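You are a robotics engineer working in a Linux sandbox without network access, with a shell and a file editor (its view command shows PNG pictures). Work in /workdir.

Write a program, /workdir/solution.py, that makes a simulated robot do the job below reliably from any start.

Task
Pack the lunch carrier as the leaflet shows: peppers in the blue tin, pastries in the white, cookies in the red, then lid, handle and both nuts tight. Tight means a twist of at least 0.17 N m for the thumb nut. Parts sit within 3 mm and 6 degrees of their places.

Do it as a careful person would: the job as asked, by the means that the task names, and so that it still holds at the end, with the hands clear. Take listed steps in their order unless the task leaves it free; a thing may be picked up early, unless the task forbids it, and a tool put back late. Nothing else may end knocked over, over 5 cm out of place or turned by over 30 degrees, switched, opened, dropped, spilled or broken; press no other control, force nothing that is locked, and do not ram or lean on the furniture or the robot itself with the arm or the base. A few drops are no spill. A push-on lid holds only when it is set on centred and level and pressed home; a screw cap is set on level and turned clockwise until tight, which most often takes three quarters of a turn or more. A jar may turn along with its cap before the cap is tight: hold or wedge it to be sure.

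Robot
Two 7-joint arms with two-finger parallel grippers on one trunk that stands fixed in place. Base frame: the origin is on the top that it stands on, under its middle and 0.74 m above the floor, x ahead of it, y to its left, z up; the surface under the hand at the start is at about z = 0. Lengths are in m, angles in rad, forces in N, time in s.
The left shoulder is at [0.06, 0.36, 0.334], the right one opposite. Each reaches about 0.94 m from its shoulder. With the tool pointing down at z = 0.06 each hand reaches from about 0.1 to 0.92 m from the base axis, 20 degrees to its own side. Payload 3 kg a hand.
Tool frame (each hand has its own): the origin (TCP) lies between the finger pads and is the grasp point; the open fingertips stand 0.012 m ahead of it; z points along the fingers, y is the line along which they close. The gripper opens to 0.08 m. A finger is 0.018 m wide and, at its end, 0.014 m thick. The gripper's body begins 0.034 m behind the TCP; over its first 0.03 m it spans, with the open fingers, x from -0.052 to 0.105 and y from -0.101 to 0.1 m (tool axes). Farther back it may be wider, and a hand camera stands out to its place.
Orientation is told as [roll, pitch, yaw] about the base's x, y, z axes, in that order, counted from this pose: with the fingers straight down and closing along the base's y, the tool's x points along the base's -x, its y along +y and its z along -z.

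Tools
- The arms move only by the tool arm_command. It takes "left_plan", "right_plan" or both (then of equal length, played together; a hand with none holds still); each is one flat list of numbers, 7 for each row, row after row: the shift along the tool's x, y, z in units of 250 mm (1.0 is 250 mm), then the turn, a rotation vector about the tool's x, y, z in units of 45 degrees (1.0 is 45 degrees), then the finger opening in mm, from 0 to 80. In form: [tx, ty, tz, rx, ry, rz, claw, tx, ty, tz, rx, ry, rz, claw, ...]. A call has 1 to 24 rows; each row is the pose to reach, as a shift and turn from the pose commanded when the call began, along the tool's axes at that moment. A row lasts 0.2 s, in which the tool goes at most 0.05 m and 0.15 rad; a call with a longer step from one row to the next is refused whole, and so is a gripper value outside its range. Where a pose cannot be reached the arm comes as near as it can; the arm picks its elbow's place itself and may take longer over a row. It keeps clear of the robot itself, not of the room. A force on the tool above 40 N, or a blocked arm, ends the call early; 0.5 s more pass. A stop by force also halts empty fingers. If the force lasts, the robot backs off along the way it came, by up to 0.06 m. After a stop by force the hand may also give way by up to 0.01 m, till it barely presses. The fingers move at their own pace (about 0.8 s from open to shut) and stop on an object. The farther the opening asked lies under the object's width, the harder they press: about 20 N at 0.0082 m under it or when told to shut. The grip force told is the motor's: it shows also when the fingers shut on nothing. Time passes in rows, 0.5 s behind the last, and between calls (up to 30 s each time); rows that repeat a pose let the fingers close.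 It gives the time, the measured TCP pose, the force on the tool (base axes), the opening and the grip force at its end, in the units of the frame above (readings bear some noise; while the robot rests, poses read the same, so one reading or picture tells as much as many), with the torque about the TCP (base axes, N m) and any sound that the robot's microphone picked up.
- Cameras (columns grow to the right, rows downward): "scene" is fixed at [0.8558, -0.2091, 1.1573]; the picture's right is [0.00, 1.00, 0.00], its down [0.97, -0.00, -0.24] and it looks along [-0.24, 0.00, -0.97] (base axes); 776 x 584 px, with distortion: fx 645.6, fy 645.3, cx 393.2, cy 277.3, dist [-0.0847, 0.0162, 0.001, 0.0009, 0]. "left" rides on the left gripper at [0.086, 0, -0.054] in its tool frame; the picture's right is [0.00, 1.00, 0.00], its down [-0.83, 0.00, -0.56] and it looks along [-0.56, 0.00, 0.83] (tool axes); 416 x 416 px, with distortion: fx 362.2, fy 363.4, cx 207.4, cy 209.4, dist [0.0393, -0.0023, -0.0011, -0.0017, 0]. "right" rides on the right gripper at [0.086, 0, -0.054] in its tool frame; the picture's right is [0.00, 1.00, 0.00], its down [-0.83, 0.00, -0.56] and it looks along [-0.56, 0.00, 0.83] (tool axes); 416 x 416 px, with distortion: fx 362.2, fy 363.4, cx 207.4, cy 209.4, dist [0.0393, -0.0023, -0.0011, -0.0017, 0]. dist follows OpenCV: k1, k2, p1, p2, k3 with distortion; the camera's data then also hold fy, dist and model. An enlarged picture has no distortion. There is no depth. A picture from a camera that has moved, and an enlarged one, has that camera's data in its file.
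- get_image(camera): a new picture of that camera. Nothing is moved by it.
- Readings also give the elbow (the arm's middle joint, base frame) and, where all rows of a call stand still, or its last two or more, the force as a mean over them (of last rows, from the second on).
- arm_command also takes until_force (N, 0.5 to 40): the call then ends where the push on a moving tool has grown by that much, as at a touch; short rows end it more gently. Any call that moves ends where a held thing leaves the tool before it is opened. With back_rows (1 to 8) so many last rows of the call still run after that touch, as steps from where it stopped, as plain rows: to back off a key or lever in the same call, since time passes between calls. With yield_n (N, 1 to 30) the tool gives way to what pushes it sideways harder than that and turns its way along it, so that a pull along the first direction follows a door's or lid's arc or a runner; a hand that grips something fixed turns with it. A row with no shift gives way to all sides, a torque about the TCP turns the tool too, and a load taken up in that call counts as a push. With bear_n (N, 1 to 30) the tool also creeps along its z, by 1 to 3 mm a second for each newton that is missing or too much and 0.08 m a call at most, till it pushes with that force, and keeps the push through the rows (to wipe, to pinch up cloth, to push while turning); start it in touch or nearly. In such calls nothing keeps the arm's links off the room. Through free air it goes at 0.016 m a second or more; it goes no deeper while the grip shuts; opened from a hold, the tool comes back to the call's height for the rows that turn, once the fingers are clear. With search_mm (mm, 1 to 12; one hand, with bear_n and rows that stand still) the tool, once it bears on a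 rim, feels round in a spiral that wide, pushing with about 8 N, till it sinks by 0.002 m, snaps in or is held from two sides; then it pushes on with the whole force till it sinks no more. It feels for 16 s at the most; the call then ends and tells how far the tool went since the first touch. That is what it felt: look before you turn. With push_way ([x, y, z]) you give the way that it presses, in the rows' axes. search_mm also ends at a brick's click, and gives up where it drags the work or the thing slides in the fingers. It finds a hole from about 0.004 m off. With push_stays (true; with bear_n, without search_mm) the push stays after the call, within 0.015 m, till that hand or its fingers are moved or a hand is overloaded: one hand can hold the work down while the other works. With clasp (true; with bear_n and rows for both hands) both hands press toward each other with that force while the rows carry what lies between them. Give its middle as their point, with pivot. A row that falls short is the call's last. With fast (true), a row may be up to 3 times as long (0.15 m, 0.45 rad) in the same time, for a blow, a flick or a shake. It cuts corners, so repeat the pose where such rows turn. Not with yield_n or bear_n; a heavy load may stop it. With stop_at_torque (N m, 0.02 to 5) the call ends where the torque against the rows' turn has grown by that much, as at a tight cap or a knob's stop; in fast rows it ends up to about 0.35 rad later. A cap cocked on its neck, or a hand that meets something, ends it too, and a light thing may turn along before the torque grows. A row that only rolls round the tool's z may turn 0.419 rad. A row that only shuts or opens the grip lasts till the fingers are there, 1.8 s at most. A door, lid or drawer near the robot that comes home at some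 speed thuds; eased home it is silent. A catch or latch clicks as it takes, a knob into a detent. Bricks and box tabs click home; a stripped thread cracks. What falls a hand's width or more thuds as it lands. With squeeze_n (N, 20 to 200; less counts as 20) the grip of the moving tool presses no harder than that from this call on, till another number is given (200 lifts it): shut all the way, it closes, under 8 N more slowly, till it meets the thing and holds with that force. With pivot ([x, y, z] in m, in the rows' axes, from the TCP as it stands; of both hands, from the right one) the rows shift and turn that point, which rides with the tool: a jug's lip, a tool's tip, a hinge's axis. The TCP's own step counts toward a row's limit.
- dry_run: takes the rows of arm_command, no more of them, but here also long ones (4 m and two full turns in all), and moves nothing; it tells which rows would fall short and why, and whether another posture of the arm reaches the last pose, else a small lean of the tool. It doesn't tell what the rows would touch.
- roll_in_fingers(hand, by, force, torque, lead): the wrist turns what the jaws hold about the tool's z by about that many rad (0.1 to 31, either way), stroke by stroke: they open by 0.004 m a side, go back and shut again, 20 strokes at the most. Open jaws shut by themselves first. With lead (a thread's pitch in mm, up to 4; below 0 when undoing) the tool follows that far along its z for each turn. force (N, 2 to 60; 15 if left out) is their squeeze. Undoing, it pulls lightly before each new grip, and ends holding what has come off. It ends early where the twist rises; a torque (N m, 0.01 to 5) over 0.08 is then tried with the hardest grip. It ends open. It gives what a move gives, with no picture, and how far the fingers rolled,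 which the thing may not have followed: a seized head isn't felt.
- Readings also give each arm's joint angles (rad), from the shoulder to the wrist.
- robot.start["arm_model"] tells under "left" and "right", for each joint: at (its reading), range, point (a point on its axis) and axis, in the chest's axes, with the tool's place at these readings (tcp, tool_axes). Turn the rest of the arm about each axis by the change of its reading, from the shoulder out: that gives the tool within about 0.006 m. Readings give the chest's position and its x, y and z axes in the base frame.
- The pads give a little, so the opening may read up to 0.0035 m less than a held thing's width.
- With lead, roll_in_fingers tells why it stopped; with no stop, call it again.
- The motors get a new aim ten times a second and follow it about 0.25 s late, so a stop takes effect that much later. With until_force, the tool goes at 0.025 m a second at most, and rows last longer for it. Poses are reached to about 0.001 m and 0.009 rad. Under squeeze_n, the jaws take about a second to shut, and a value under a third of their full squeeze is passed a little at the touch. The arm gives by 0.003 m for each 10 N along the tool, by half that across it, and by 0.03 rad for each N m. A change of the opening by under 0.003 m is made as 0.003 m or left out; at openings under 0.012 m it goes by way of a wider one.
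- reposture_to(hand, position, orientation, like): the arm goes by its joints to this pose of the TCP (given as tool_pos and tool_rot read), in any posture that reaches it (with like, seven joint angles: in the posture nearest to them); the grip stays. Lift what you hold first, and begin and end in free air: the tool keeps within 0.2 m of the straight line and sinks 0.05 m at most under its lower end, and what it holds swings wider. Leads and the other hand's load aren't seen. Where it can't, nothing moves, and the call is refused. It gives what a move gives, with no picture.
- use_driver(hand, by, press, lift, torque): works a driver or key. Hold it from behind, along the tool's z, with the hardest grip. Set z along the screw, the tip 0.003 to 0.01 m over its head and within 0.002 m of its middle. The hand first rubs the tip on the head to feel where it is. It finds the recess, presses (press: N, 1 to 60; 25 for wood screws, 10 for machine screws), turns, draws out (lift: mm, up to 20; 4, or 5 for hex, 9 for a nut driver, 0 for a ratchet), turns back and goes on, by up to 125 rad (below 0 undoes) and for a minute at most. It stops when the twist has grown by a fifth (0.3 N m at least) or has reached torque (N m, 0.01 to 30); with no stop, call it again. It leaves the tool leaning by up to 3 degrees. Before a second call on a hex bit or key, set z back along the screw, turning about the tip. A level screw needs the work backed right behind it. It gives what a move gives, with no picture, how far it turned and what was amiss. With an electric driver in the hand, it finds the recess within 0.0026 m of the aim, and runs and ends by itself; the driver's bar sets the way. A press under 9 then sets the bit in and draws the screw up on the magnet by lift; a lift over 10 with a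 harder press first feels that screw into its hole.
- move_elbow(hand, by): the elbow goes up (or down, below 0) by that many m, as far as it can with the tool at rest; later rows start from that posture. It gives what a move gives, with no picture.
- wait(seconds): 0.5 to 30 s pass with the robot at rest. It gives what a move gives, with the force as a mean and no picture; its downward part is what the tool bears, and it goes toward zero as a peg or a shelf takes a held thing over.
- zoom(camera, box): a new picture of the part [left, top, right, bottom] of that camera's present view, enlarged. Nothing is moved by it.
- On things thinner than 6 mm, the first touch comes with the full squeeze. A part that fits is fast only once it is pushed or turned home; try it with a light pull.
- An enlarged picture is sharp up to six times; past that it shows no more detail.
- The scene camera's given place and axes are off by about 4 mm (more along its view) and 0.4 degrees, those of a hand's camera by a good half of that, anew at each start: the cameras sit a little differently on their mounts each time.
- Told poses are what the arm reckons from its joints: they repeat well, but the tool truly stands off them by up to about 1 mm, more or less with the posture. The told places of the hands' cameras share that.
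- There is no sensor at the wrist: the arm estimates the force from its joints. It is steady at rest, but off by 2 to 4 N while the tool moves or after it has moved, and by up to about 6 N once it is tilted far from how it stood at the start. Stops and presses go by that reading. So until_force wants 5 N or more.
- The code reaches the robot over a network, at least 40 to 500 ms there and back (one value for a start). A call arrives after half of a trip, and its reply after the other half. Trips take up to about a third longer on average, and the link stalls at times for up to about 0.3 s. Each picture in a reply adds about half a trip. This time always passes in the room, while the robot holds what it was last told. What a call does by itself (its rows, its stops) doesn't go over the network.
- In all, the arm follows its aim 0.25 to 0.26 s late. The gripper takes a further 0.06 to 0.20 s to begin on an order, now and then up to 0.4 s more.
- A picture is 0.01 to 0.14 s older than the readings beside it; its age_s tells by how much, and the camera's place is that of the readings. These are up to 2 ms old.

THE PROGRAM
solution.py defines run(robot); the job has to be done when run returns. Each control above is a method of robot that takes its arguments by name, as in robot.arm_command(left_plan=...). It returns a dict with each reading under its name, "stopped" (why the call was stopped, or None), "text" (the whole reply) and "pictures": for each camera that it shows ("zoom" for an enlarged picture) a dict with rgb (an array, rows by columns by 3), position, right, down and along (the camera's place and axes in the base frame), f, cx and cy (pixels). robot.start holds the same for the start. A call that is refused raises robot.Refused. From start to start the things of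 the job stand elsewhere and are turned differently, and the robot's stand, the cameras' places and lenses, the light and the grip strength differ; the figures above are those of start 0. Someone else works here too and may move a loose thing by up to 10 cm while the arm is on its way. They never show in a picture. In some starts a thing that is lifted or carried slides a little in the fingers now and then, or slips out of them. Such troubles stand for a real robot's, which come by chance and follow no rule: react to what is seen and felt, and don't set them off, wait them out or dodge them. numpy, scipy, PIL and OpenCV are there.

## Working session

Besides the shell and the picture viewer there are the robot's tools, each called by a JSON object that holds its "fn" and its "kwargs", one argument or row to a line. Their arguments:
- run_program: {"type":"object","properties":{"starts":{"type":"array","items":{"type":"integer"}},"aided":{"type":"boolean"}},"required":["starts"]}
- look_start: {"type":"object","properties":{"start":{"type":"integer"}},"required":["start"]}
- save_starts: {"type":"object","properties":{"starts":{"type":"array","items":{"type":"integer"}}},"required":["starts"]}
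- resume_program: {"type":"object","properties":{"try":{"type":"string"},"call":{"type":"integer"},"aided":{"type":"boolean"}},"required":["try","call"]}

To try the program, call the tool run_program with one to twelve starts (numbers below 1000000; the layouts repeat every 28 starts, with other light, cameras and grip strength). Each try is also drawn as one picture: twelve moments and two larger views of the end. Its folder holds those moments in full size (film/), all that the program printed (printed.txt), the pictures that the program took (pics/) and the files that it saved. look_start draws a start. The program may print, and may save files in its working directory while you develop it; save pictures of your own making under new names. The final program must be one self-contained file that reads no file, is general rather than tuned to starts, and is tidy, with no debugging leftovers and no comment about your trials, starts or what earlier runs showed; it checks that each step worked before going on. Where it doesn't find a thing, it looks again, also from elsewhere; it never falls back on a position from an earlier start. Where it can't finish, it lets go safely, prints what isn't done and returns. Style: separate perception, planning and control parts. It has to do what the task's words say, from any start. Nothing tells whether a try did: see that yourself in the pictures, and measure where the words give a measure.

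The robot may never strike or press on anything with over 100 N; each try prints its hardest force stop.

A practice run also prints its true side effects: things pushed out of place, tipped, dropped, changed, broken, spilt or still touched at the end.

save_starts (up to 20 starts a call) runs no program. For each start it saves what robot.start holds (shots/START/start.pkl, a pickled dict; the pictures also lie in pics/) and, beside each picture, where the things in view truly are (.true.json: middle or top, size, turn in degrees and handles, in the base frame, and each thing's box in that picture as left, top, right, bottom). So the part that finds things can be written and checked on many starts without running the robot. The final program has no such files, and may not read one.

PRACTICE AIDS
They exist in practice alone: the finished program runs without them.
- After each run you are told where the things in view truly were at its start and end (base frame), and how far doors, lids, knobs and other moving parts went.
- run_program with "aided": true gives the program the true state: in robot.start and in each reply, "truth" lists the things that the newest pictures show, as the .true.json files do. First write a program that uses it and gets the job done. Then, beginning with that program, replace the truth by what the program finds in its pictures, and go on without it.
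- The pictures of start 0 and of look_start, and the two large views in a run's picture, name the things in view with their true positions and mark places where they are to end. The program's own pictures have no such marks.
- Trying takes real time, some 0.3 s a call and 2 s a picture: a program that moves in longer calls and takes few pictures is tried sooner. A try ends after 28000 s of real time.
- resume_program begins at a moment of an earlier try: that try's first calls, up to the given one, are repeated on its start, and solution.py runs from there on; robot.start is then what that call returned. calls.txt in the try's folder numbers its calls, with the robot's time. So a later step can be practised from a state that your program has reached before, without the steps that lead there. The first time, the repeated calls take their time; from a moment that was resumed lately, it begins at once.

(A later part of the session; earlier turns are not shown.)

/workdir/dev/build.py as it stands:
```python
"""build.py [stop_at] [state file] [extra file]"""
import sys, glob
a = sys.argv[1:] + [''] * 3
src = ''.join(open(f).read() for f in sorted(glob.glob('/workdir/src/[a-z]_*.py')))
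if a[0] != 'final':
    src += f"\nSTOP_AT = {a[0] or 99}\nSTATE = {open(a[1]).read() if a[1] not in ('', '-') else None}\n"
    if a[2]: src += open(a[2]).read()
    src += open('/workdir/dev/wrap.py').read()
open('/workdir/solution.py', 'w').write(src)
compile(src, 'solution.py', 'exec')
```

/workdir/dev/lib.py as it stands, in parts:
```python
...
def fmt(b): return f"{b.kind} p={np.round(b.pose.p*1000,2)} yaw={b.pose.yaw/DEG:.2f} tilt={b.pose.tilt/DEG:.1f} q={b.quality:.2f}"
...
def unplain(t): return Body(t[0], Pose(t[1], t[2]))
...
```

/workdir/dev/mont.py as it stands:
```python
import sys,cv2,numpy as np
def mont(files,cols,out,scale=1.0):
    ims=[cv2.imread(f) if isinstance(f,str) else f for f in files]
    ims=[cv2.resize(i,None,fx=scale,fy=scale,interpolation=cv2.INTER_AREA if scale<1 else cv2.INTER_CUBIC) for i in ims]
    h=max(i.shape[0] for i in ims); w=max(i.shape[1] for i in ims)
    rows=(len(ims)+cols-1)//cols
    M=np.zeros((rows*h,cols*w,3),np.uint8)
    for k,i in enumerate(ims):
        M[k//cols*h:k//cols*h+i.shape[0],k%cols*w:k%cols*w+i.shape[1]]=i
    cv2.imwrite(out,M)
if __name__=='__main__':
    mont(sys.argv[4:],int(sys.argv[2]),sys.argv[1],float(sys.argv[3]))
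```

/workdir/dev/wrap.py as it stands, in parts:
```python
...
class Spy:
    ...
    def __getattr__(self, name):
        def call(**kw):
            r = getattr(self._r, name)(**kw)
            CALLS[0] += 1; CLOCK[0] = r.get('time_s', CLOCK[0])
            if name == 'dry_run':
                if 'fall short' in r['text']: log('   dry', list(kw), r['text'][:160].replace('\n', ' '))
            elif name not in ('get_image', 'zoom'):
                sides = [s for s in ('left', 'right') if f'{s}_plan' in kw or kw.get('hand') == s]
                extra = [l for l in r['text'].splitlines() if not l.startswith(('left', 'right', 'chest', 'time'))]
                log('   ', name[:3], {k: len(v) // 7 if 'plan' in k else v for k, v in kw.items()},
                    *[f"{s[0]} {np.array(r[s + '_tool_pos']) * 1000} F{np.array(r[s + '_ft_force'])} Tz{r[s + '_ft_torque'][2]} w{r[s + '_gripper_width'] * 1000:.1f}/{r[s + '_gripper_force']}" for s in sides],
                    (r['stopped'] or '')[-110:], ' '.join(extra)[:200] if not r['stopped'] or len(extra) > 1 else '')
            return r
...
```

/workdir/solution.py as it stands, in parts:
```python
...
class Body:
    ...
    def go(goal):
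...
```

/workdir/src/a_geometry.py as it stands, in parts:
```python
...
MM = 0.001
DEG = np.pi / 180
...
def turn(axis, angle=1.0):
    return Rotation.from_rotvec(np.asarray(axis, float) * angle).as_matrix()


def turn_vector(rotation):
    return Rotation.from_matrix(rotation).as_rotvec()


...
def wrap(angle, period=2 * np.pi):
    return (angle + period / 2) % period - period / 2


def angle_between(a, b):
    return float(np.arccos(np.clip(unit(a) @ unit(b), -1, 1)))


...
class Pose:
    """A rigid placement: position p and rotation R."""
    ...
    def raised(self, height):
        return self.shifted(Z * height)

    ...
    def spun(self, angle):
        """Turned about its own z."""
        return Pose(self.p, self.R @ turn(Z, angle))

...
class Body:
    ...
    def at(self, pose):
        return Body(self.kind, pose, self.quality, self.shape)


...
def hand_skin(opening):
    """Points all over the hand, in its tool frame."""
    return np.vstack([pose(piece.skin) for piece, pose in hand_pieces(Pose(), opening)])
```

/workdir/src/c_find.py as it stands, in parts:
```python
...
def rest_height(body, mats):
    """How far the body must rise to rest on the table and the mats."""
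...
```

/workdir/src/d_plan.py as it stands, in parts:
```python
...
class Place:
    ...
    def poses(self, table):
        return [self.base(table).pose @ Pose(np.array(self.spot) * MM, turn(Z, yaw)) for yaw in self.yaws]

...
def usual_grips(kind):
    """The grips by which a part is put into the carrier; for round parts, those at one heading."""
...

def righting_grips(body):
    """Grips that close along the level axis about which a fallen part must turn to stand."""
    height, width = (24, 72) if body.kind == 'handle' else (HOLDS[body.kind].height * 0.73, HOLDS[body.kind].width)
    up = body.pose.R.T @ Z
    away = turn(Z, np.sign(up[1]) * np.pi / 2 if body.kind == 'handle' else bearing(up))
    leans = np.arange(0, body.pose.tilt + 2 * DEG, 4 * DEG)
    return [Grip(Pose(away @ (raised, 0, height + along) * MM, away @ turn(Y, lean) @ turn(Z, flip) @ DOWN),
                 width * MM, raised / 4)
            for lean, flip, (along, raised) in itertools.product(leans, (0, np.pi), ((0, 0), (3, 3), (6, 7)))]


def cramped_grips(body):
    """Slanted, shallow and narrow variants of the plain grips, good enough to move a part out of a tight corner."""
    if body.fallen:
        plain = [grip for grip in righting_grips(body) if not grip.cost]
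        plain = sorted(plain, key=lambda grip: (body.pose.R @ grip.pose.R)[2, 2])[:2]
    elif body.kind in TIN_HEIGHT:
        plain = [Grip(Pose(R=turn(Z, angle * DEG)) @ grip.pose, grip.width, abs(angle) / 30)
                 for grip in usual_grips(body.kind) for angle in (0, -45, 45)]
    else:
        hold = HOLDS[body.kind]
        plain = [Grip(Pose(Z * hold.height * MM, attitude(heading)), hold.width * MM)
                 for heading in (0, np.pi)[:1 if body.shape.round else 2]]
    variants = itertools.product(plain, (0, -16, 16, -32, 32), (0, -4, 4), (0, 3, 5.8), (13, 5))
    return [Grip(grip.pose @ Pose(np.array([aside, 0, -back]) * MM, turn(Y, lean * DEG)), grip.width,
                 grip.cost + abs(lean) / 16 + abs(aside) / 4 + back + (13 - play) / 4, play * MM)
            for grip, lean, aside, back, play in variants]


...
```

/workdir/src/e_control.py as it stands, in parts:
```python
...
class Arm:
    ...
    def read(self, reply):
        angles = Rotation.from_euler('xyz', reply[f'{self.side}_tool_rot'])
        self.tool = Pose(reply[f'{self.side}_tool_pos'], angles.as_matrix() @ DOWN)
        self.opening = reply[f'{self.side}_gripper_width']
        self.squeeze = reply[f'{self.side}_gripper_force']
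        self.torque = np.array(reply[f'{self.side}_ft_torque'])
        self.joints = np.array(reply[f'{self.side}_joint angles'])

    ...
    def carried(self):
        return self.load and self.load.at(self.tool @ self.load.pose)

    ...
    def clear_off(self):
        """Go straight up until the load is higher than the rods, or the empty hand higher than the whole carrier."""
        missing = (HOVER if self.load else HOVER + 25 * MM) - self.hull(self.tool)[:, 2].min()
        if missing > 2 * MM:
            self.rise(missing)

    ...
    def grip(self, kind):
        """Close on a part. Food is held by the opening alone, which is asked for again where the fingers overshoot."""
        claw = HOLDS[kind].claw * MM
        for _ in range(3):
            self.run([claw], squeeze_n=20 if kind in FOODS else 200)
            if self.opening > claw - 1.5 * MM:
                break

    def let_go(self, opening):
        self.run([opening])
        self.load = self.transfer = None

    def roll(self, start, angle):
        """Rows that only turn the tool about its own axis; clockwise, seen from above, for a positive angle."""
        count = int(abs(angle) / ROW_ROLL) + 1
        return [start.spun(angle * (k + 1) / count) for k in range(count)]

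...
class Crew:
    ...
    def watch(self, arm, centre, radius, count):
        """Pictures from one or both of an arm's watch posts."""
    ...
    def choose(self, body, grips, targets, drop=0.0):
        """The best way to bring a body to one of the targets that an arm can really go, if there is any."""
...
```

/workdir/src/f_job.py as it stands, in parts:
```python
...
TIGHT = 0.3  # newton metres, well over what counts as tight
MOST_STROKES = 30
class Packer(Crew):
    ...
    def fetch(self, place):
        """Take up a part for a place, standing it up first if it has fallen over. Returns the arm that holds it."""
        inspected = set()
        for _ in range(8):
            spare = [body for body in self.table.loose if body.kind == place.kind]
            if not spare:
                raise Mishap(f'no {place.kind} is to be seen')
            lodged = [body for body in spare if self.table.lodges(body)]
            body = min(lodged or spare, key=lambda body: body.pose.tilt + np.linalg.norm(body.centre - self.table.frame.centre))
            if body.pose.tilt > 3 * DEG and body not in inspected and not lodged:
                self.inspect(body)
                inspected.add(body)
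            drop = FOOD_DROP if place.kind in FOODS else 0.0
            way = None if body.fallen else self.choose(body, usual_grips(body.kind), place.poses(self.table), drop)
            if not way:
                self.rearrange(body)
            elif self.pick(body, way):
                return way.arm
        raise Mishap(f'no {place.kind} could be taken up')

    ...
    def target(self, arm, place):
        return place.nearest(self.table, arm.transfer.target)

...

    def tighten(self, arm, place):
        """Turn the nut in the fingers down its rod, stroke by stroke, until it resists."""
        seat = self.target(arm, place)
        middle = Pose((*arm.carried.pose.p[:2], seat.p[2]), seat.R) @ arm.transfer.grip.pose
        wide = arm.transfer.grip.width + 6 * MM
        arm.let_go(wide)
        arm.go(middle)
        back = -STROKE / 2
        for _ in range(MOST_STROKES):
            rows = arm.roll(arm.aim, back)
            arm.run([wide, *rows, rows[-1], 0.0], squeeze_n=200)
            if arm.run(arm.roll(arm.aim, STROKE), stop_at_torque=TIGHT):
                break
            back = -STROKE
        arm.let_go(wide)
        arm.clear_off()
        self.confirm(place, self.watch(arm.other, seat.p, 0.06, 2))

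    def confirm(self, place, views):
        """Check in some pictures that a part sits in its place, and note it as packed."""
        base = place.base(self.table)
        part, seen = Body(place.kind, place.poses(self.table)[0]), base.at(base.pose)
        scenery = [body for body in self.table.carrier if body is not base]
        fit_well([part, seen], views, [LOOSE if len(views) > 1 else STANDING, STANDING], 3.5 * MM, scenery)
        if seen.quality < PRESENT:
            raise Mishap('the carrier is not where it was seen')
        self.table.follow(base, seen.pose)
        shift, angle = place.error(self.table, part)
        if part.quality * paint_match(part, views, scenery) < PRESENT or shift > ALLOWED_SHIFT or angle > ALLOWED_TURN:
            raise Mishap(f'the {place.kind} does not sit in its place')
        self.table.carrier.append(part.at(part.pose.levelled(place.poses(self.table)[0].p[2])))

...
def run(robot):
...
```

```bash
cd /workdir && cat src/c_find.py; cat dev/mock.py dev/lib.py
```

```text
# ======================================================================================================
# Perception: finding the parts on the table
# ======================================================================================================

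PAINTS = {  # ranges of hue, in degrees, and of saturation
    'blue': (195, 265, 0.2, 1), 'red': (-20, 17, 0.4, 1), 'green': (50, 110, 0.35, 1), 'baked': (17, 52, 0.48, 1),
    'brass': (26, 65, 0.33, 1), 'wood': (5, 40, 0.3, 1), 'paper': (-30, 70, 0, 0.33),
    'pale': (-90, 270, 0, 0.33), 'steel': (-90, 270, 0, 0.38),
}
PAINT_SHARE = {'green': 0.45}  # from above, little of a pepper's skin shows round its filling
CELL = 2 * MM
REACH_LOW, REACH_HIGH = np.array([0.1, -0.85]), np.array([0.85, 0.65])  # the part of the table that is searched
OVERHEAD = View({'rgb': np.zeros((700, 700, 3), np.uint8), 'position': 5 * Z, 'right': Y, 'down': X, 'along': -Z,
                 'f': 5000, 'cx': 350, 'cy': 350})


def has_paint(colours, paint):
    low, high, dull, vivid = PAINTS[paint]
    hue, saturation, _ = cv2.split(cv2.cvtColor(colours.astype(np.float32) / 255, cv2.COLOR_RGB2HSV))
    return ((hue - low) % 360 <= high - low) & (dull <= saturation) & (saturation <= vivid)


def paint_match(body, views, scenery=()):
    """From 0 to 1, whether the body's main piece shows in its colour, and some of each smaller one does too."""
    blinds = blinds_of([body], -0.35 * MM) + blinds_of([other for other in scenery if other is not body])
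    match = 1.0
    for number, solid in enumerate(body.shape.solids):
        if not solid.paint:
            continue
        points, hits = body.pose(solid.skin[::len(solid.skin) // 90 + 1]), []
        for view in views:
            if number:
                seen = points[view.sees(points)]
            else:
                inset = points + 0.07 * (body.pose(solid.middle) - points)
                seen = inset[view.sees(inset + unit(view.camera.p - inset) * (0.1 * solid.radius + MM), blinds)]
            if len(seen):
                hits += list(has_paint(sample(view.rgb, view.project(seen)[None]), solid.paint)[0])
        share = np.mean(hits) if hits else 0.5
        match *= 0.65 + 0.35 * min(1, share / 0.08) if number else min(1, share / PAINT_SHARE.get(solid.paint, 0.7))
    return match


def edge_support(body, views, reach=3 * MM):
    """The share of the body's contour that has an edge near it."""
    strengths = [np.zeros(1)]
    for view in views:
        points, normals = contours(view, body)
        if len(points):
            span = max(2.0, reach * view.scale(body.centre))
            offsets, peaks = edge_peaks(view, view.project(points), normals, span)
            strengths.append((peaks * np.exp(-0.5 * (offsets / span) ** 2)).max(1))
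    return np.concatenate(strengths).mean()


class Chart:
    """What some views show in level planes, on one grid."""

    def __init__(self, views):
        self.views = views
        seen = np.vstack([view.on_plane(view.size * [(0, 0), (0, 1), (1, 0), (1, 1)], 0)[:, :2] for view in views])
        low, high = np.maximum(seen.min(0), REACH_LOW), np.minimum(seen.max(0), REACH_HIGH)
        self.grid = np.stack(np.mgrid[low[0]:high[0]:CELL, low[1]:high[1]:CELL], -1)
        self.layers = {}

    def layer(self, z):
        """Each cell's edge, as its strength and twice the angle of its normal, and its colour in each view."""
        z = round(z / (4 * MM)) * 4 * MM
        if z not in self.layers:
            points = np.c_[self.grid.reshape(-1, 2), np.full(self.grid[..., 0].size, z)]
            edges, count, colours = 0j, 0.0, []
            for view in self.views:
                pixels = view.project(points).reshape(self.grid.shape)
                tones, free = sample(view.tones, pixels), sample(view.free_area, pixels) > 0
                slope = (cv2.Sobel(tones, -1, 0, 1) + 1j * cv2.Sobel(tones, -1, 1, 0)) / 4 / (tones[..., :1] + 50)
                square = (slope ** 2).sum(2)
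                edges, count = edges + free * square / (np.abs(square) + 0.11 ** 2), count + free
                colours.append((sample(view.rgb, pixels), free))
            self.layers[z] = (edges / np.maximum(count, 1.3)).astype(np.complex64), colours
        return self.layers[z]

    def response(self, body):
        """How well the outline of a body that stands at the origin matches, for each shift of it."""
        points, normals = contours(OVERHEAD, body)
        height = np.median(points[:, 2])
        level = np.abs(points[:, 2] - height) < 18 * MM
        phases = (normals[level, 1] + 1j * normals[level, 0]) ** 2
        weights = 1 / np.maximum((np.abs(phases[:, None] - phases) < 0.8).mean(1), 0.15)  # rare directions tell most
        cells = np.round(points[level, :2] / CELL).astype(int)
        half = np.abs(cells).max()
        kernel = np.zeros((2 * half + 1,) * 2, np.complex64)
        np.add.at(kernel, tuple((cells + half).T), phases * weights / weights.sum())
        edges = self.layer(height)[0]
        return sum(cv2.filter2D(part(edges), -1, part(kernel), borderType=cv2.BORDER_CONSTANT) for part in (np.real, np.imag))

    def painted(self, body):
        """The cells round which the body's main colour shows."""
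        solid = body.shape.solids[0]
        colours = self.layer(np.median(contours(OVERHEAD, body)[0][:, 2]))[1]
        shown = np.any([has_paint(colour, solid.paint) & free for colour, free in colours], axis=0)
        return cv2.blur(shown.astype(np.float32), (int(1.5 * min(solid.radius, 0.06) / CELL),) * 2) > 0.12

    def spots(self, sketches, count):
        """The places where so many things may be that match a sketch, each with the sketches' order of merit."""
        responses = np.array([self.response(sketch) for sketch in sketches])
        best = responses.max(0)
        peaks = np.argwhere((best == cv2.dilate(best, np.ones((15, 15)))) & (best > 0.1) & self.painted(sketches[0]))
        peaks = sorted(map(tuple, peaks), key=lambda peak: -best[peak])
        return [(np.r_[self.grid[peak], 0], np.argsort(-responses[(slice(None), *peak)]))
                for peak in peaks[:40 if len(sketches) > 1 else 3 * count + 2]
                if best[peak] > 0.5 * best[peaks[:count][-1]]]


def rest_height(body, mats):
    """How far the body must rise to rest on the table and the mats."""
    points = np.vstack([body.skin, body.pose(circle(body.shape.foot, 0))])
    ground = np.zeros(len(points))
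    for mat in mats:
        ground[mat.distance(np.c_[points[:, :2], np.full(len(points), MAT_TOP / 2 * MM)]) < 0] = MAT_TOP * MM
    return (ground - points[:, 2]).max()


def at_rest(body, mats):
    """The body as it would lie at its place: upright things stand flat, or tip over a mat's edge."""
    def dropped(rotation):
        trial = body.at(Pose(body.centre - rotation @ body.shape.centre, rotation))
        return trial.at(trial.pose.raised(rest_height(trial, mats)))

    if body.fallen:
        level = unit(np.cross(Z, body.pose.R[:, 2]))
        return dropped(turn(level, FALLEN_TILT.get(body.kind, np.pi / 2) - body.pose.tilt) @ body.pose.R)
    rested = dropped(shortest_turn(body.pose.R[:, 2], Z) @ body.pose.R)
    for mat in mats:
        local = mat.pose.inverse()(body.centre)
        beyond = np.abs(local[:2]) - mat.shape.solids[0].points.max(0)[:2]
        if 0 < beyond.max() < body.shape.radius:
            edge = np.cross(Z, mat.pose.R[:, beyond.argmax()] * np.sign(local[beyond.argmax()]))
            leaning = [dropped(turn(edge, angle) @ rested.pose.R) for angle in np.arange(0, 40, 1.5) * DEG]
            rested = min(leaning, key=lambda trial: trial.centre[2])
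    return rested


def refit(body, views, mats, scenery=(), reach=6 * MM):
    """The body, fitted to the views as a thing that lies on the table or, with `mats` None, as high and as tilted
    as it is. Its quality covers edges and colours."""
    for span in (reach, 2.5 * MM):
        body = body.at(body.pose) if mats is None else at_rest(body, mats)
        sway = 0.02 if body.pose.tilt < 0.5 * DEG else min(8, 3 * MM / body.shape.radius / DEG)
        fit([body], views, [belief((20, 20, 0.05 + sway / 6), (sway, sway, 20))], span, scenery)
    body.quality *= paint_match(body, views, scenery)
    return body


def attitudes(kind):
    """The ways in which a part may lie on the table."""
    def spun(first, last, step, tipped=np.eye(3)):
        return [turn(Z, yaw * DEG) @ tipped for yaw in np.arange(first, last, step)]

    if kind in FIXTURES:
        return spun(-14, 15, 2)
    if kind == 'pepper':
        return spun(0, 1, 1) + spun(0, 360, 30, turn(Y, FALLEN_TILT[kind]))
    if kind == 'handle':
        return spun(0, 180, 5) + spun(0, 360, 5, turn(X, FALLEN_TILT[kind]))
    return spun(0, 1, 1) if SHAPES[kind].round else spun(0, 180, 7.5)


def seeing(views, body):
    return [view for view in views if view.sees(body.skin[::25]).mean() > (0.1 if body.kind in FIXTURES else 0.5)]


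def candidates(chart, kind, count, mats):
    """Fitted guesses of where things of a kind lie."""
    sketches = [Body(kind, Pose(-rotation @ SHAPES[kind].centre, rotation)) for rotation in attitudes(kind)]
    raised = MAT_TOP / 2 * MM if mats else 0
    sketches = [sketch.at(sketch.pose.raised(rest_height(sketch, []) + raised)) for sketch in sketches]
    oblong = kind in (*FIXTURES, 'handle')
    shortlist = []
    for shift, order in chart.spots(sketches if oblong else sketches[:1], count):
        guesses = [sketches[k].at(sketches[k].pose.shifted(shift)) for k in (order[:2] if oblong else range(len(sketches)))]
        views = seeing(chart.views, guesses[0])
        if views and paint_match(guesses[0], views) > 0.25:
            for guess in guesses:
                guess.quality = edge_support(guess, views) * paint_match(guess, views)
            shortlist.append((sorted(guesses, key=lambda guess: -guess.quality)[:3], views))
    shortlist.sort(key=lambda entry: -entry[0][0].quality)
    return [max((refit(guess, views, mats) for guess in guesses), key=lambda body: body.quality)
            for guesses, views in shortlist[:count + 3]]


def overlap(a, b):
    return min(a.distance(b.centre)[0], b.distance(a.centre)[0]) < 0 or np.linalg.norm(a.centre - b.centre) < 20 * MM


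def find(views, wanted, mats=(), known=()):
    """Bodies for the wanted kinds, each given with its count. Where guesses compete, the better one wins."""
    chart, found = Chart(views), []
    guesses = [(body, count) for kind, count in wanted.items() if count for body in candidates(chart, kind, count, mats)]
    for body, count in sorted(guesses, key=lambda guess: -guess[0].quality):
        free = not any(overlap(body, other) for other in (*known, *found))
        if free and body.quality > PRESENT and sum(other.kind == body.kind for other in found) < count:
            found.append(body)
    return found


def find_again(views, part):
    """A part of the carrier, wherever the carrier has been moved to; None if it is not seen."""
    sketches = [part.at(Pose(Z * part.pose.p[2], rotation)) for rotation in attitudes(part.kind)]
    guesses = []
    for shift, _ in Chart(views).spots(sketches[:1], 1):
        placed = [sketch.at(sketch.pose.shifted(shift)) for sketch in sketches]
        showing = seeing(views, placed[0])
        if showing:
            guess = max(placed, key=lambda body: edge_support(body, showing))
            for reach in (6 * MM, 2.5 * MM):
                fit([guess], showing, [RESTING], reach)
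            guess.quality *= paint_match(guess, showing)
            guesses.append(guess)
    return max((guess for guess in guesses if guess.quality > PRESENT), key=lambda guess: guess.quality, default=None)


def find_lodged(views, kind, place, carrier):
    """A part that has come to rest on the carrier, in or near a place, at any slant; None if there is none."""
    shape, chance = SHAPES[kind], np.random.default_rng(0)
    guesses = [Body(kind, place)]
    for spread in np.repeat((0.1, 0.3, 1.0), (60, 200, 600 if shape.radius < 0.04 else 0)):
        rotation = turn(chance.normal(size=3) * spread * (1.0 if shape.radius < 0.04 else 0.5)) @ place.R
        shift = chance.normal(size=3) * spread * (0.025, 0.025, 0.015)
        guesses.append(Body(kind, Pose(place(shape.centre) + (*shift[:2], abs(shift[2])) - rotation @ shape.centre, rotation)))
    packed = [body for body in carrier if body.kind == kind]
    scored = [(edge_support(guess, views) * paint_match(guess, views, carrier), guess) for guess in guesses
              if not any(overlap(guess, body) for body in packed)]
    shortlist = guesses[:1] + [guess for _, guess in sorted(scored, key=lambda entry: -entry[0])[:8]]
    for guess in shortlist:
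        for reach in (6 * MM, 2.5 * MM):
            fit([guess], views, [LOOSE], reach, carrier)
        guess.quality *= paint_match(guess, views, carrier)
    found = [guess for guess in shortlist if guess.quality > PRESENT and guess.centre[2] > place(shape.centre)[2] - 5 * MM
             and not any(overlap(guess, body) for body in packed)]
    return max(found, key=lambda guess: guess.quality, default=None)


class Table:
    """What is known of the things on the table. The carrier is its frame, followed by what has been packed."""

    def __init__(self):
        self.fixtures, self.loose, self.carrier = [], [], []

    @property
    def mats(self):
        return [body for body in self.fixtures if 'mat' in body.kind]

    @property
    def frame(self):
        return self.carrier[0]

    @property
    def top(self):
        """The topmost tin of the carrier, or its bare frame."""
        return [body for body in self.carrier if body is self.frame or body.kind in TIN_HEIGHT][-1]

    def bodies(self, but=None):
        return [body for body in self.fixtures + self.loose + self.carrier if body is not but]

    def lodges(self, body):
        """Whether a loose part rests on the carrier and not on the table."""
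        return np.linalg.norm((body.centre - self.frame.centre)[:2]) < TIN_OUTSIDE * MM or body.centre[2] > 70 * MM

    def follow(self, part, pose):
        """Slide and turn the carrier on the table, so that one of its parts comes to the pose."""
        rotation = turn(Z, wrap(pose.yaw - part.pose.yaw, np.pi))
        change = Pose((pose.p - rotation @ part.pose.p) * (1, 1, 0), rotation)
        for body in self.carrier:
            body.pose = change @ body.pose

    def locate_carrier(self, views):
        """Find the carrier, and the mats and the leaflet if they aren't known yet. Returns whether it was found."""
        self.fixtures += find(views, {kind: int(all(body.kind != kind for body in self.fixtures)) for kind in FIXTURES})
        found = find_again(views, self.top if self.carrier else Body('frame', Pose()))
        if found and self.carrier:
            self.follow(self.top, found.pose)
        elif found:
            self.carrier = [found.at(found.pose.levelled(0))]
        return bool(found)

    def locate_parts(self, views):
        """Find the parts that lie on the table. Returns whether all parts are accounted for."""
        lodged = [body for body in self.loose if self.lodges(body)]
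        wanted = {kind: count - sum(body.kind == kind for body in self.carrier + lodged) for kind, count in PARTS.items()}
        self.loose = lodged + find(views, wanted, self.mats, self.carrier + lodged)
        return len(self.loose) - len(lodged) == sum(wanted.values())
"""kinematic mock: python3 dev/mock.py start"""
import sys, pickle, os, json, glob
os.makedirs('/tmp/mock', exist_ok=True); os.chdir('/tmp/mock')
src = ''.join(open(f).read() for f in sorted(glob.glob('/workdir/src/[a-z]_*.py')))
exec(compile(src, 'all', 'exec'))
s = sys.argv[1]
cache = f'/workdir/v/det{s}.pkl'
if not os.path.exists(cache):
    def loadview(f):
        d = json.load(open(f[:-4] + '.json')); d['rgb'] = cv2.imread(f)[:, :, ::-1].copy(); v = View(d)
        v.blinds = [(a, p, 1.5*MM) for a, p in hand_pieces(v.told @ CAMERA.inverse(), 0.08)[:4]]; return v
    V = [loadview(f) for f in sorted(glob.glob(f'/workdir/runs/013_start{s}/pics/*.png')) if '000_' not in f][:6]
    T = Table(); print(T.locate_carrier(V), T.locate_parts(V))
    pickle.dump({k: [(b.kind, b.pose.p, b.pose.R) for b in getattr(T, k)] for k in ('fixtures', 'loose', 'carrier')}, open(cache, 'wb'))
DET = pickle.load(open(cache, 'rb'))
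def fit(bodies, views, *a, **k):
    for b in bodies: b.quality = 0.9
def fit_well(bodies, *a, **k): fit(bodies, None)
def paint_match(*a): return 1.0
def _lc(self, views):
    if not self.carrier:
        for k, v in DET.items(): setattr(self, k, [Body(t[0], Pose(t[1], t[2])) for t in v])
    return True
Table.locate_carrier = _lc; Table.locate_parts = lambda self, v: True
Crew.inspect = lambda *a: None
STOP_AT, STATE = 99, None
exec(compile(open('/workdir/dev/wrap.py').read().replace("cv2.imwrite(", "0 and (").replace("pickle.dump(", "0 and ("), 'wrap', 'exec'))
class Robot:
    class Refused(Exception): pass
    def __init__(self):
        self.start = pickle.load(open(f'/workdir/shots/{s}/start.pkl', 'rb'))
        self.t = 0; self.pose = {k: Pose(self.start[f'{k}_tool_pos'], DOWN) for k in ('left', 'right')}; self.w = dict(left=0.08, right=0.08)
        self.q = {k: self.start[f'{k}_joint angles'][6] for k in self.w}
    def reply(self):
        r = dict(self.start, time_s=self.t, stopped=None, text='')
        for k in self.w:
            r[f'{k}_tool_pos'] = self.pose[k].p; r[f'{k}_tool_rot'] = Rotation.from_matrix(self.pose[k].R @ DOWN).as_euler('xyz'); r[f'{k}_gripper_width'] = self.w[k]
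            r[f'{k}_joint angles'] = [0] * 6 + [self.q[k]]
        return r
    def arm_command(self, **kw):
        if 'stop_at_torque' in kw:
            self.n = getattr(self, 'n', 0) + 1
            if self.n % 5 == 0: return dict(self.reply(), stopped='torque')
        for k in self.w:
            if f'{k}_plan' in kw:
                rows = np.array(kw[f'{k}_plan']).reshape(-1, 7); assert len(rows) <= 24
                base = self.pose[k]; sg = 1 if k == 'left' else -1
                for row in rows:
                    new = base @ Pose(row[:3] * 0.25, turn(row[3:6], 45 * DEG)); d, a = self.pose[k].gap(new)
                    assert d <= 0.05 and a <= 0.15 or d < 0.002 and a < 0.419, (d, a)
                    self.pose[k] = new; self.w[k] = row[6] * MM
                    self.q[k] += wrap(sg * (heading_of(new) - bearing(new.p - (0.06, sg * 0.36, 0))) - self.q[k])
                    if not -209 * DEG < self.q[k] < 119 * DEG: print('WRIST', k, self.q[k] / DEG)
                self.t += (0.5 + 0.2 * len(rows)) / (('left_plan' in kw) + ('right_plan' in kw))
                if kw.get('until_force'): self.t += base.gap(new)[0] / 0.025
        d = np.linalg.norm(self.pose['left'].p - self.pose['right'].p)
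        if d < 0.22: print('CLOSE', d)
        return self.reply()
    def dry_run(self, **kw): return dict(text='ok')
    def get_image(self, camera): return dict(self.reply(), pictures=self.start['pictures'])
    def zoom(self, camera, box): return dict(self.reply(), pictures={'zoom': self.start['pictures'][camera]})
    def wait(self, seconds): return self.reply()
t0 = time.process_time(); run(Robot()); print('cpu', time.process_time() - t0)
import glob, json, sys, time, pickle, os
sys.path.insert(0,'/workdir/dev')
from mont import mont
for _f in sorted(glob.glob('/workdir/src/[a-z]_*.py')):
    exec(compile(open(_f).read(), _f, 'exec'))
np.set_printoptions(precision=4, suppress=True, linewidth=170)
def loadpic(f):
    d = json.load(open(f[:-4] + '.json')); d['rgb'] = cv2.imread(f)[:, :, ::-1].copy(); return d
def tool_of(view): return view.told @ CAMERA.inverse()
def loadview(f, mount=None, opening=0.08):
    v = View(loadpic(f), mount)
    if opening is not None: v.blinds = [(s, p, 1.5*MM) for s, p in hand_pieces(tool_of(v), opening)[:4]]
    return v
def draw(view, bodies, k=2, scenery=(), col=(0,255,0)):
    im = cv2.resize(np.ascontiguousarray(view.rgb[:, :, ::-1]), None, fx=k, fy=k, interpolation=cv2.INTER_CUBIC)
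    for b in bodies:
        P, N = contours(view, b, blinds_of([o for o in (*bodies, *scenery) if o is not b]))
        if len(P):
            for u in view.project(P):
                cv2.circle(im, tuple(np.round(((u + 0.5) * k - 0.5) * 16).astype(int)), 16, col, -1, cv2.LINE_AA, 4)
    return im
def fmt(b): return f"{b.kind} p={np.round(b.pose.p*1000,2)} yaw={b.pose.yaw/DEG:.2f} tilt={b.pose.tilt/DEG:.1f} q={b.quality:.2f}"
def survey_views(d):
    fs = [f for f in sorted(glob.glob(d + '/pics/*.png')) if '000_' not in f][:6]
    return [loadview(f) for f in fs]
def survey_truth(d):
    T = {}
    for l in json.load(open(d + '/truth.json')):
        for t in l: T[(t['name'], round(t['centre'][0], 2), round(t['centre'][1], 2))] = t
    return list(T.values())
def unplain(t): return Body(t[0], Pose(t[1], t[2]))
def loadfit(f):
    d = pickle.load(open(f, 'rb')); V = []
    for v in d['views']:
        R = v['told'][1]
        V.append(View(dict(rgb=cv2.imdecode(v['png'], 1), position=v['told'][0], right=R[:, 0], down=R[:, 1], along=R[:, 2], f=v['focal'][0], fy=v['focal'][1], cx=v['middle'][0], cy=v['middle'][1], dist=v['lens']),
                      Pose(*v['mount']), [((FINGER + HAND)[i], Pose(p, R), m) for i, p, R, m in v['blinds']]))
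    d['views'] = V
    for k in ('bodies', 'after', 'scenery', 'mats'):
        if d.get(k): d[k] = [unplain(t) for t in d[k]]
    return d
```

```bash
cd /workdir && python3 - <<'E'
import re
f='src/d_plan.py'; s=open(f).read()
s=s.replace('''def righting_grips(body):
    """Grips that close along the level axis about which a fallen part must turn to stand."""''','''def righting_grips(body, offsets=((0, 0), (3, 3), (6, 7))):
    """Grips that close along the level axis about which a fallen part must turn to stand.

    The offsets move the grip toward the part's top and away from the table.
    """''')
s=s.replace("itertools.product(leans, (0, np.pi), ((0, 0), (3, 3), (6, 7)))]","itertools.product(leans, (0, np.pi), offsets)]")
s=s.replace('''        plain = [grip for grip in righting_grips(body) if not grip.cost]
        plain = sorted(plain, key=lambda grip: (body.pose.R @ grip.pose.R)[2, 2])[:2]''','''        plain = sorted(righting_grips(body, [(2, 3.5)]), key=lambda grip: (body.pose.R @ grip.pose.R)[2, 2])[:2]''')
open(f,'w').write(s)
E
(python3 dev/mock.py 22; grep -E "choose ->|MISHAP|rearr" /tmp/mock/log.txt | tail -12) 2>&1 | cut -c1-220; python3 dev/mock.py 10 | tail -3
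```

```text
While packing a handle: no handle could be taken up.
While packing a handle: no handle could be taken up.
While packing a handle: no handle could be taken up.
While packing a handle: no handle could be taken up.
Not packed: handle, nut, nut
[617 649] end
cpu 205.630441161
[ 575  610.8] choose -> none cpu 1.3
[ 576  610.8] choose -> right pick [ 568.3  -549.74   22.97] h-85 lean 2 release [ 568.3  -549.74   22.97] h-85 lean 2 gripcost 3.875 cpu 3.1
[ 585  619.2] rearrange handle
[ 585  619.2] choose -> none cpu 1.4
[ 586  619.2] choose -> right pick [ 568.3  -549.74   22.97] h-85 lean 2 release [ 568.3  -549.74   22.97] h-85 lean 2 gripcost 3.875 cpu 3.1
[ 595  627.7] rearrange handle
[ 595  627.7] choose -> none cpu 1.4
[ 596  627.7] choose -> right pick [ 568.3  -549.74   22.97] h-85 lean 2 release [ 568.3  -549.74   22.97] h-85 lean 2 gripcost 3.875 cpu 3.1
[ 605  636.2] rearrange handle
[ 605  636.2] choose -> none cpu 1.4
[ 606  636.2] choose -> right pick [ 568.3  -549.74   22.97] h-85 lean 2 release [ 568.3  -549.74   22.97] h-85 lean 2 gripcost 3.875 cpu 3.3
[ 615  644.6] MISHAP in fetch no handle could be taken up
The carrier is packed.
[366 452] end
cpu 30.186583495
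```

```bash
cd /workdir && cat > dev/t13.py <<'E'
exec(open('/workdir/dev/lib.py').read())
np.set_printoptions(precision=1, suppress=True)
class R: start=pickle.load(open('/workdir/shots/22/start.pkl','rb'))
arm=Arm(R,'right')
DET=pickle.load(open('v/det22.pkl','rb'))
h=[unplain(t) for t in DET['loose'] if t[0]=='handle'][0]; print(fmt(h))
h=h.at(Pose((0.55,-0.3,h.pose.p[2]),h.pose.R))
h=h.at(h.pose.raised(rest_height(h,[])))
up=Pose((0.55,-0.3,0),turn(Z,h.pose.yaw))
for g in righting_grips(h):
    if g.cost<1: continue
    a=h.pose@g.pose; b=up@g.pose
    print(g.cost, round(angle_between(a.R[:,2],-Z)/DEG), round(angle_between(b.R[:,2],-Z)/DEG), (a(hand_skin(g.wide))[:,2].min()/MM).round(1), (b(hand_skin(g.wide))[:,2].min()/MM).round(1), round(a.p[2]/MM), round(b.p[2]/MM))
E
python3 dev/t13.py
```

```text
handle p=[366.8 108.3   9.8] yaw=-84.62 tilt=91.6 q=0.00
1.75 92 0 -98.3 18.0 16 30
1.75 92 0 -43.4 18.0 16 30
1.75 88 4 -93.5 17.4 16 30
1.75 88 4 -34.9 17.4 16 30
1.75 84 8 -88.1 16.9 16 30
1.75 84 8 -31.8 16.9 16 30
1.75 80 12 -82.2 16.4 16 30
1.75 80 12 -28.4 16.4 16 30
1.75 76 16 -75.9 16.0 16 30
1.75 76 16 -24.8 16.0 16 30
1.75 72 20 -69.0 15.6 16 30
1.75 72 20 -21.0 15.6 16 30
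1.75 68 24 -61.8 15.4 16 30
1.75 68 24 -17.0 15.4 16 30
1.75 64 28 -54.2 15.2 16 30
1.75 64 28 -12.9 15.2 16 30
1.75 60 32 -46.3 15.1 16 30
1.75 60 32 -8.6 15.1 16 30
1.75 56 36 -38.1 15.0 16 30
1.75 56 36 -4.2 10.3 16 30
1.75 52 40 -31.4 15.0 16 30
1.75 52 40 0.3 2.9 16 30
1.75 48 44 -24.5 15.1 16 30
1.75 48 44 1.5 -4.4 16 30
1.75 44 48 -17.3 15.3 16 30
1.75 44 48 1.4 -11.5 16 30
1.75 40 52 -10.0 13.5 16 30
1.75 40 52 1.3 -18.4 16 30
1.75 36 56 -2.6 9.0 16 30
1.75 36 56 1.3 -25.2 16 30
1.75 32 60 1.3 4.6 16 30
1.75 32 60 1.3 -33.4 16 30
1.75 28 64 1.5 0.3 16 30
1.75 28 64 1.5 -41.4 16 30
1.75 24 68 1.7 -3.8 16 30
1.75 24 68 1.7 -48.9 16 30
1.75 20 72 2.0 -7.7 16 30
1.75 20 72 2.0 -56.1 16 30
1.75 16 76 2.3 -11.5 16 30
1.75 16 76 2.3 -62.9 16 30
1.75 12 80 2.7 -15.1 16 30
1.75 12 80 2.7 -69.2 16 30
1.75 8 84 3.2 -18.4 16 30
1.75 8 84 3.2 -75.0 16 30
1.75 4 88 3.7 -21.5 16 30
1.75 4 88 3.7 -80.3 16 30
1.75 0 92 4.2 -31.9 16 30
1.75 0 92 4.2 -85.1 16 30
```

```bash
cd /workdir && python3 - <<'E'
f='src/f_job.py'; s=open(f).read()
s=s.replace('''            drop = FOOD_DROP if place.kind in FOODS else 0.0
            way = None if body.fallen else self.choose(body, usual_grips(body.kind), place.poses(self.table), drop)
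''','''            grips = righting_grips(body) if body.fallen else usual_grips(body.kind)
            drop = FOOD_DROP if body.kind in FOODS and not body.fallen else 0.0
            way = self.choose(body, grips, place.poses(self.table), drop)
''')
open(f,'w').write(s)
E
(python3 dev/mock.py 22; grep -E "choose ->|MISHAP|rearr" /tmp/mock/log.txt | tail -7) 2>&1 | cut -c1-220; (python3 dev/mock.py 0 | tail -3; grep -E "choose ->|MISHAP|rearr" /tmp/mock/log.txt | head -12)| cut -c1-220
```

```text
The carrier is packed.
[363 451] end
cpu 21.887558515
[ 262  330.5] choose -> none cpu 1.3
[ 262  330.5] rearrange handle
[ 262  330.5] choose -> none cpu 1.3
[ 265  334.2] choose -> right pick [344.78 106.21  15.57] h-175 lean 16 release [ 568.68 -553.69   23.11] h95 lean 14 gripcost 5.875 cpu 3.6
[ 277  351.6] choose -> right pick [ 567.91 -545.6    23.19] h95 lean 14 release [ 420.99 -207.94  181.  ] h105 lean 80 gripcost 1.75 cpu 0.9
[ 298  372.6] choose -> left pick [641.51 160.63  23.5 ] h-45 lean 0 release [ 351.6  -219.51  170.3 ] h-165 lean 0 gripcost 0.0 cpu 0.3
[ 331  410.4] choose -> left pick [507.66 224.88  23.5 ] h-150 lean 0 release [ 486.72 -182.85  170.3 ] h-165 lean 0 gripcost 0.0 cpu 0.2
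The carrier is packed.
[381 478] end
cpu 21.905286709000002
[  25   27.7] choose -> right pick [ 605.16 -471.51   58.99] h5 lean 0 release [ 482.07 -238.41   55.5 ] h16 lean 0 gripcost 0.0 cpu 0.2
[  46   59.2] choose -> left pick [559.01 -65.57  41.  ] h-120 lean 13 release [ 479.67 -162.34   40.5 ] h-119 lean 13 gripcost 0 cpu 0.6
[  62   80.5] choose -> left pick [554.37 189.05  41.  ] h0 lean 13 release [ 454.49 -206.97   40.5 ] h-119 lean 13 gripcost 2 cpu 0.6
[  75  104.2] choose -> none cpu 1.0
[  75  104.2] rearrange pepper
[  78  106.3] choose -> right pick [ 637.55 -103.61   22.86] h84 lean 13 release [ 599.32 -318.04   35.09] h60 lean 68 gripcost 0.75 cpu 3.4
[  91  123.0] choose -> right pick [ 597.83 -326.84   41.  ] h90 lean 13 release [ 444.77 -172.07   40.5 ] h151 lean 13 gripcost 2 cpu 0.6
[ 104  143.1] choose -> none cpu 1.0
[ 104  143.1] rearrange pepper
[ 107  146.2] choose -> left pick [543.09 302.37  22.61] h89 lean 48 release [ 597.82 -317.64   35.09] h-90 lean 36 gripcost 0.75 cpu 4.8
[ 122  171.1] choose -> right pick [ 593.44 -316.26   41.  ] h135 lean 13 release [ 489.4  -197.24   40.5 ] h151 lean 13 gripcost 0 cpu 0.6
[ 137  190.6] choose -> right pick [ 561.65 -603.68   47.  ] h70 lean 0 release [ 482.07 -238.41   94.5 ] h-164 lean 0 gripcost 0.0 cpu 0.2
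```

```bash
cd /workdir; ls runs; grep -l roll_in dev/*
```

```text
003_start22
004_start0
005_start0
006_start0
007_start0
008_start0
008_start10
008_start2
008_start22
008_start4
008_start8
009_start0
009_start10
009_start2
009_start4
009_start8
010_start0
010_start10
010_start4
010_start8
011_start0
011_start10
011_start2
011_start8
012_start12
012_start16
012_start2
012_start8
013_start0
013_start1
013_start10
013_start11
013_start12
013_start14
013_start15
013_start18
013_start22
013_start25
013_start27
013_start8
014_start10
014_start20
014_start25
014_start26
015_start10
015_start20
016_start10
017_start10
dev/x1.py
dev/x2.py
```

```bash
cd /workdir && python3 - <<'E'
f='src/f_job.py'; s=open(f).read()
old=s[s.index("    def tighten(self"):s.index("    def confirm(self")]
new='''    def tighten(self, arm, place):
        """Turn the nut in the fingers down its rod, stroke by stroke, until it resists twice in a row."""
        seat = self.target(arm, place)
        middle = Pose((*arm.carried.pose.p[:2], seat.p[2]), seat.R) @ arm.transfer.grip.pose
        wide = arm.transfer.grip.width + 6 * MM
        arm.run(arm.roll(arm.aim, STROKE / 2))
        arm.let_go(wide)
        arm.go(middle.spun(STROKE / 2))
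        stops = 0
        for _ in range(MOST_STROKES):
            rows = arm.roll(arm.aim, turn_vector(arm.aim.R.T @ middle.spun(-STROKE / 2).R)[2])
            arm.run([wide, *rows, rows[-1], 0.0], squeeze_n=200)
            stops = stops + 1 if arm.run(arm.roll(arm.aim, STROKE), stop_at_torque=TIGHT) else 0
            if stops == 2:
                break
        arm.let_go(wide)
        arm.clear_off()
        self.confirm(place, self.watch(arm.other, seat.p, 0.06, 2))

'''
s=s.replace(old,new)
open(f,'w').write(s)
f='dev/wrap.py'; s=open(f).read()
s=s.replace("""F{np.array(r[s + '_ft_force'])} Tz""","""h{r[s + '_tool_rot'][2] / DEG:.1f} F{np.array(r[s + '_ft_force'])} Tz""")
open(f,'w').write(s)
f='dev/mock.py'; s=open(f).read()
s=s.replace("if self.n % 5 == 0:","if self.n % 6 in (0, 5):")
open(f,'w').write(s)
E
python3 dev/mock.py 1 | tail -3; tail -22 /tmp/mock/log.txt | cut -c1-200; python3 dev/build.py 99
```

```text
The carrier is packed.
[381 466] end
cpu 26.329011412
[ 364  443.0]     arm {'left_plan': 8, 'squeeze_n': 200} l [ 508.05 -108.48  170.3 ] h-38.0 F[0. 0. 0.] Tz0.0 w0.0/0.0  
[ 365  444.5]     arm {'left_plan': 5, 'stop_at_torque': 0.3} l [ 508.05 -108.48  170.3 ] h-148.0 F[0. 0. 0.] Tz0.0 w0.0/0.0  
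[ 366  446.6]     arm {'left_plan': 8, 'squeeze_n': 200} l [ 508.05 -108.48  170.3 ] h-38.0 F[0. 0. 0.] Tz0.0 w0.0/0.0  
[ 367  448.1]     arm {'left_plan': 5, 'stop_at_torque': 0.3} l [ 508.05 -108.48  170.3 ] h-148.0 F[0. 0. 0.] Tz0.0 w0.0/0.0  
[ 368  450.2]     arm {'left_plan': 8, 'squeeze_n': 200} l [ 508.05 -108.48  170.3 ] h-38.0 F[0. 0. 0.] Tz0.0 w0.0/0.0  
[ 369  451.7]     arm {'left_plan': 5, 'stop_at_torque': 0.3} l [ 508.05 -108.48  170.3 ] h-148.0 F[0. 0. 0.] Tz0.0 w0.0/0.0  
[ 370  453.8]     arm {'left_plan': 8, 'squeeze_n': 200} l [ 508.05 -108.48  170.3 ] h-38.0 F[0. 0. 0.] Tz0.0 w0.0/0.0  
[ 371  455.3]     arm {'left_plan': 5, 'stop_at_torque': 0.3} l [ 508.05 -108.48  170.3 ] h-148.0 F[0. 0. 0.] Tz0.0 w0.0/0.0  
[ 372  457.4]     arm {'left_plan': 8, 'squeeze_n': 200} l [ 508.05 -108.48  170.3 ] h-38.0 F[0. 0. 0.] Tz0.0 w0.0/0.0  
[ 373  457.4]     arm {'left_plan': 5, 'stop_at_torque': 0.3} l [ 508.05 -108.48  170.3 ] h-38.0 F[0. 0. 0.] Tz0.0 w0.0/0.0 torque 
[ 374  458.7]     arm {'left_plan': 4, 'squeeze_n': 200} l [ 508.05 -108.48  170.3 ] h-38.0 F[0. 0. 0.] Tz0.0 w0.0/0.0  
[ 375  458.7]     arm {'left_plan': 5, 'stop_at_torque': 0.3} l [ 508.05 -108.48  170.3 ] h-38.0 F[0. 0. 0.] Tz0.0 w0.0/0.0 torque 
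[ 376  459.4]     arm {'left_plan': 1} l [ 508.05 -108.48  170.3 ] h-38.0 F[0. 0. 0.] Tz0.0 w30.6/0.0  
[ 377  460.3]     arm {'left_plan': 2} l [ 508.05 -108.48  216.  ] h-38.0 F[0. 0. 0.] Tz0.0 w30.6/0.0  
[ 379  462.6]     arm {'right_plan': 9} r [ 372.94 -405.98  363.7 ] h60.0 F[0. 0. 0.] Tz0.0 w38.4/0.0  
[ 380  462.6] confirm nut 
[ 380  462.6]  fit081 confirm | nut p=[ 508.05 -108.48  154.8 ] yaw=87.0 tilt=0.0 q=0.90 d=[0. 0. 0.] r=[0. 0. 0.] | frame p=[ 504.35 -178.38    0.  ] yaw=87.0 tilt=0.0 q=0.90 d=[0. 0. 0.] r=[0. 0. 0.
[ 380  462.6] confirm -> rel [ 70.    0.  154.8] want (70.0, 0, 154.8) error 0.0 mm 0.0 deg cpu 0.0
[ 380  462.6] packed nut
[ 380  462.6] retire
[ 381  466.3]     arm {'left_plan': 16, 'right_plan': 16} l [480.  500.2 354. ] h0.0 F[0. 0. 0.] Tz0.0 w30.6/0.0 r [ 480.  -499.8  354. ] h0.0 F[0. 0. 0.] Tz0.0 w38.4/0.0  
[ 381  466.3] end
```

```bash
cd /workdir && python3 - <<'E'
import json
T=json.load(open('runs/013_start0/truth.json'))
for t in T[0][:30]: print(t)
E
```

```text
{'name': 'carrier frame', 'centre': [0.47, -0.183, 0.082], 'size': [0.16, 0.114, 0.165], 'yaw': 16.0, 'tilt': 0, 'foot_top_z': [0.0, 0.165]}
{'name': 'blue food tin', 'centre': [0.604, -0.414, 0.036], 'size': [0.158, 0.114, 0.056], 'yaw': 4.0, 'tilt': 0, 'foot_top_z': [0.008, 0.064]}
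{'name': 'white food tin', 'centre': [0.617, -0.621, 0.03], 'size': [0.158, 0.114, 0.044], 'yaw': 69.0, 'tilt': 0, 'foot_top_z': [0.008, 0.052]}
{'name': 'red food tin', 'centre': [0.377, -0.409, 0.026], 'size': [0.158, 0.114, 0.036], 'yaw': 169.0, 'tilt': 0, 'foot_top_z': [0.008, 0.044]}
{'name': 'stuffed pepper', 'centre': [0.638, -0.098, 0.019], 'size': [0.04, 0.04, 0.041], 'yaw': 173.0, 'tilt': 86, 'foot_top_z': [-0.01, 0.049]}
{'name': 'stuffed pepper', 'centre': [0.564, -0.059, 0.029], 'size': [0.04, 0.04, 0.041], 'yaw': 96.0, 'tilt': 0, 'foot_top_z': [0.008, 0.049]}
{'name': 'stuffed pepper', 'centre': [0.562, 0.189, 0.029], 'size': [0.04, 0.04, 0.041], 'yaw': -83.0, 'tilt': 0, 'foot_top_z': [0.008, 0.049]}
{'name': 'stuffed pepper', 'centre': [0.544, 0.296, 0.019], 'size': [0.04, 0.04, 0.041], 'yaw': 3.0, 'tilt': 86, 'foot_top_z': [-0.01, 0.049]}
{'name': 'coiled pastry', 'centre': [0.565, 0.056, 0.019], 'size': [0.05, 0.05, 0.021], 'yaw': 19.0, 'tilt': 0, 'foot_top_z': [0.008, 0.029]}
{'name': 'coiled pastry', 'centre': [0.397, 0.249, 0.019], 'size': [0.05, 0.05, 0.021], 'yaw': -128.0, 'tilt': 0, 'foot_top_z': [0.008, 0.029]}
{'name': 'syrup cookie', 'centre': [0.48, -0.044, 0.019], 'size': [0.04, 0.04, 0.022], 'yaw': 160.0, 'tilt': 0, 'foot_top_z': [0.008, 0.03]}
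{'name': 'syrup cookie', 'centre': [0.479, 0.059, 0.019], 'size': [0.04, 0.04, 0.022], 'yaw': 91.0, 'tilt': 0, 'foot_top_z': [0.008, 0.03]}
{'name': 'syrup cookie', 'centre': [0.494, 0.151, 0.019], 'size': [0.04, 0.04, 0.022], 'yaw': 100.0, 'tilt': 0, 'foot_top_z': [0.008, 0.03]}
{'name': 'syrup cookie', 'centre': [0.477, 0.257, 0.019], 'size': [0.04, 0.04, 0.022], 'yaw': -14.0, 'tilt': 0, 'foot_top_z': [0.008, 0.03]}
{'name': 'carrier lid', 'centre': [0.398, -0.55, 0.021], 'size': [0.114, 0.114, 0.026], 'yaw': -179.0, 'tilt': 0, 'foot_top_z': [0.008, 0.034]}
{'name': 'carrier handle', 'centre': [0.409, 0.06, 0.03], 'size': [0.158, 0.02, 0.044], 'yaw': 91.0, 'tilt': 0, 'foot_top_z': [0.008, 0.052]}
```

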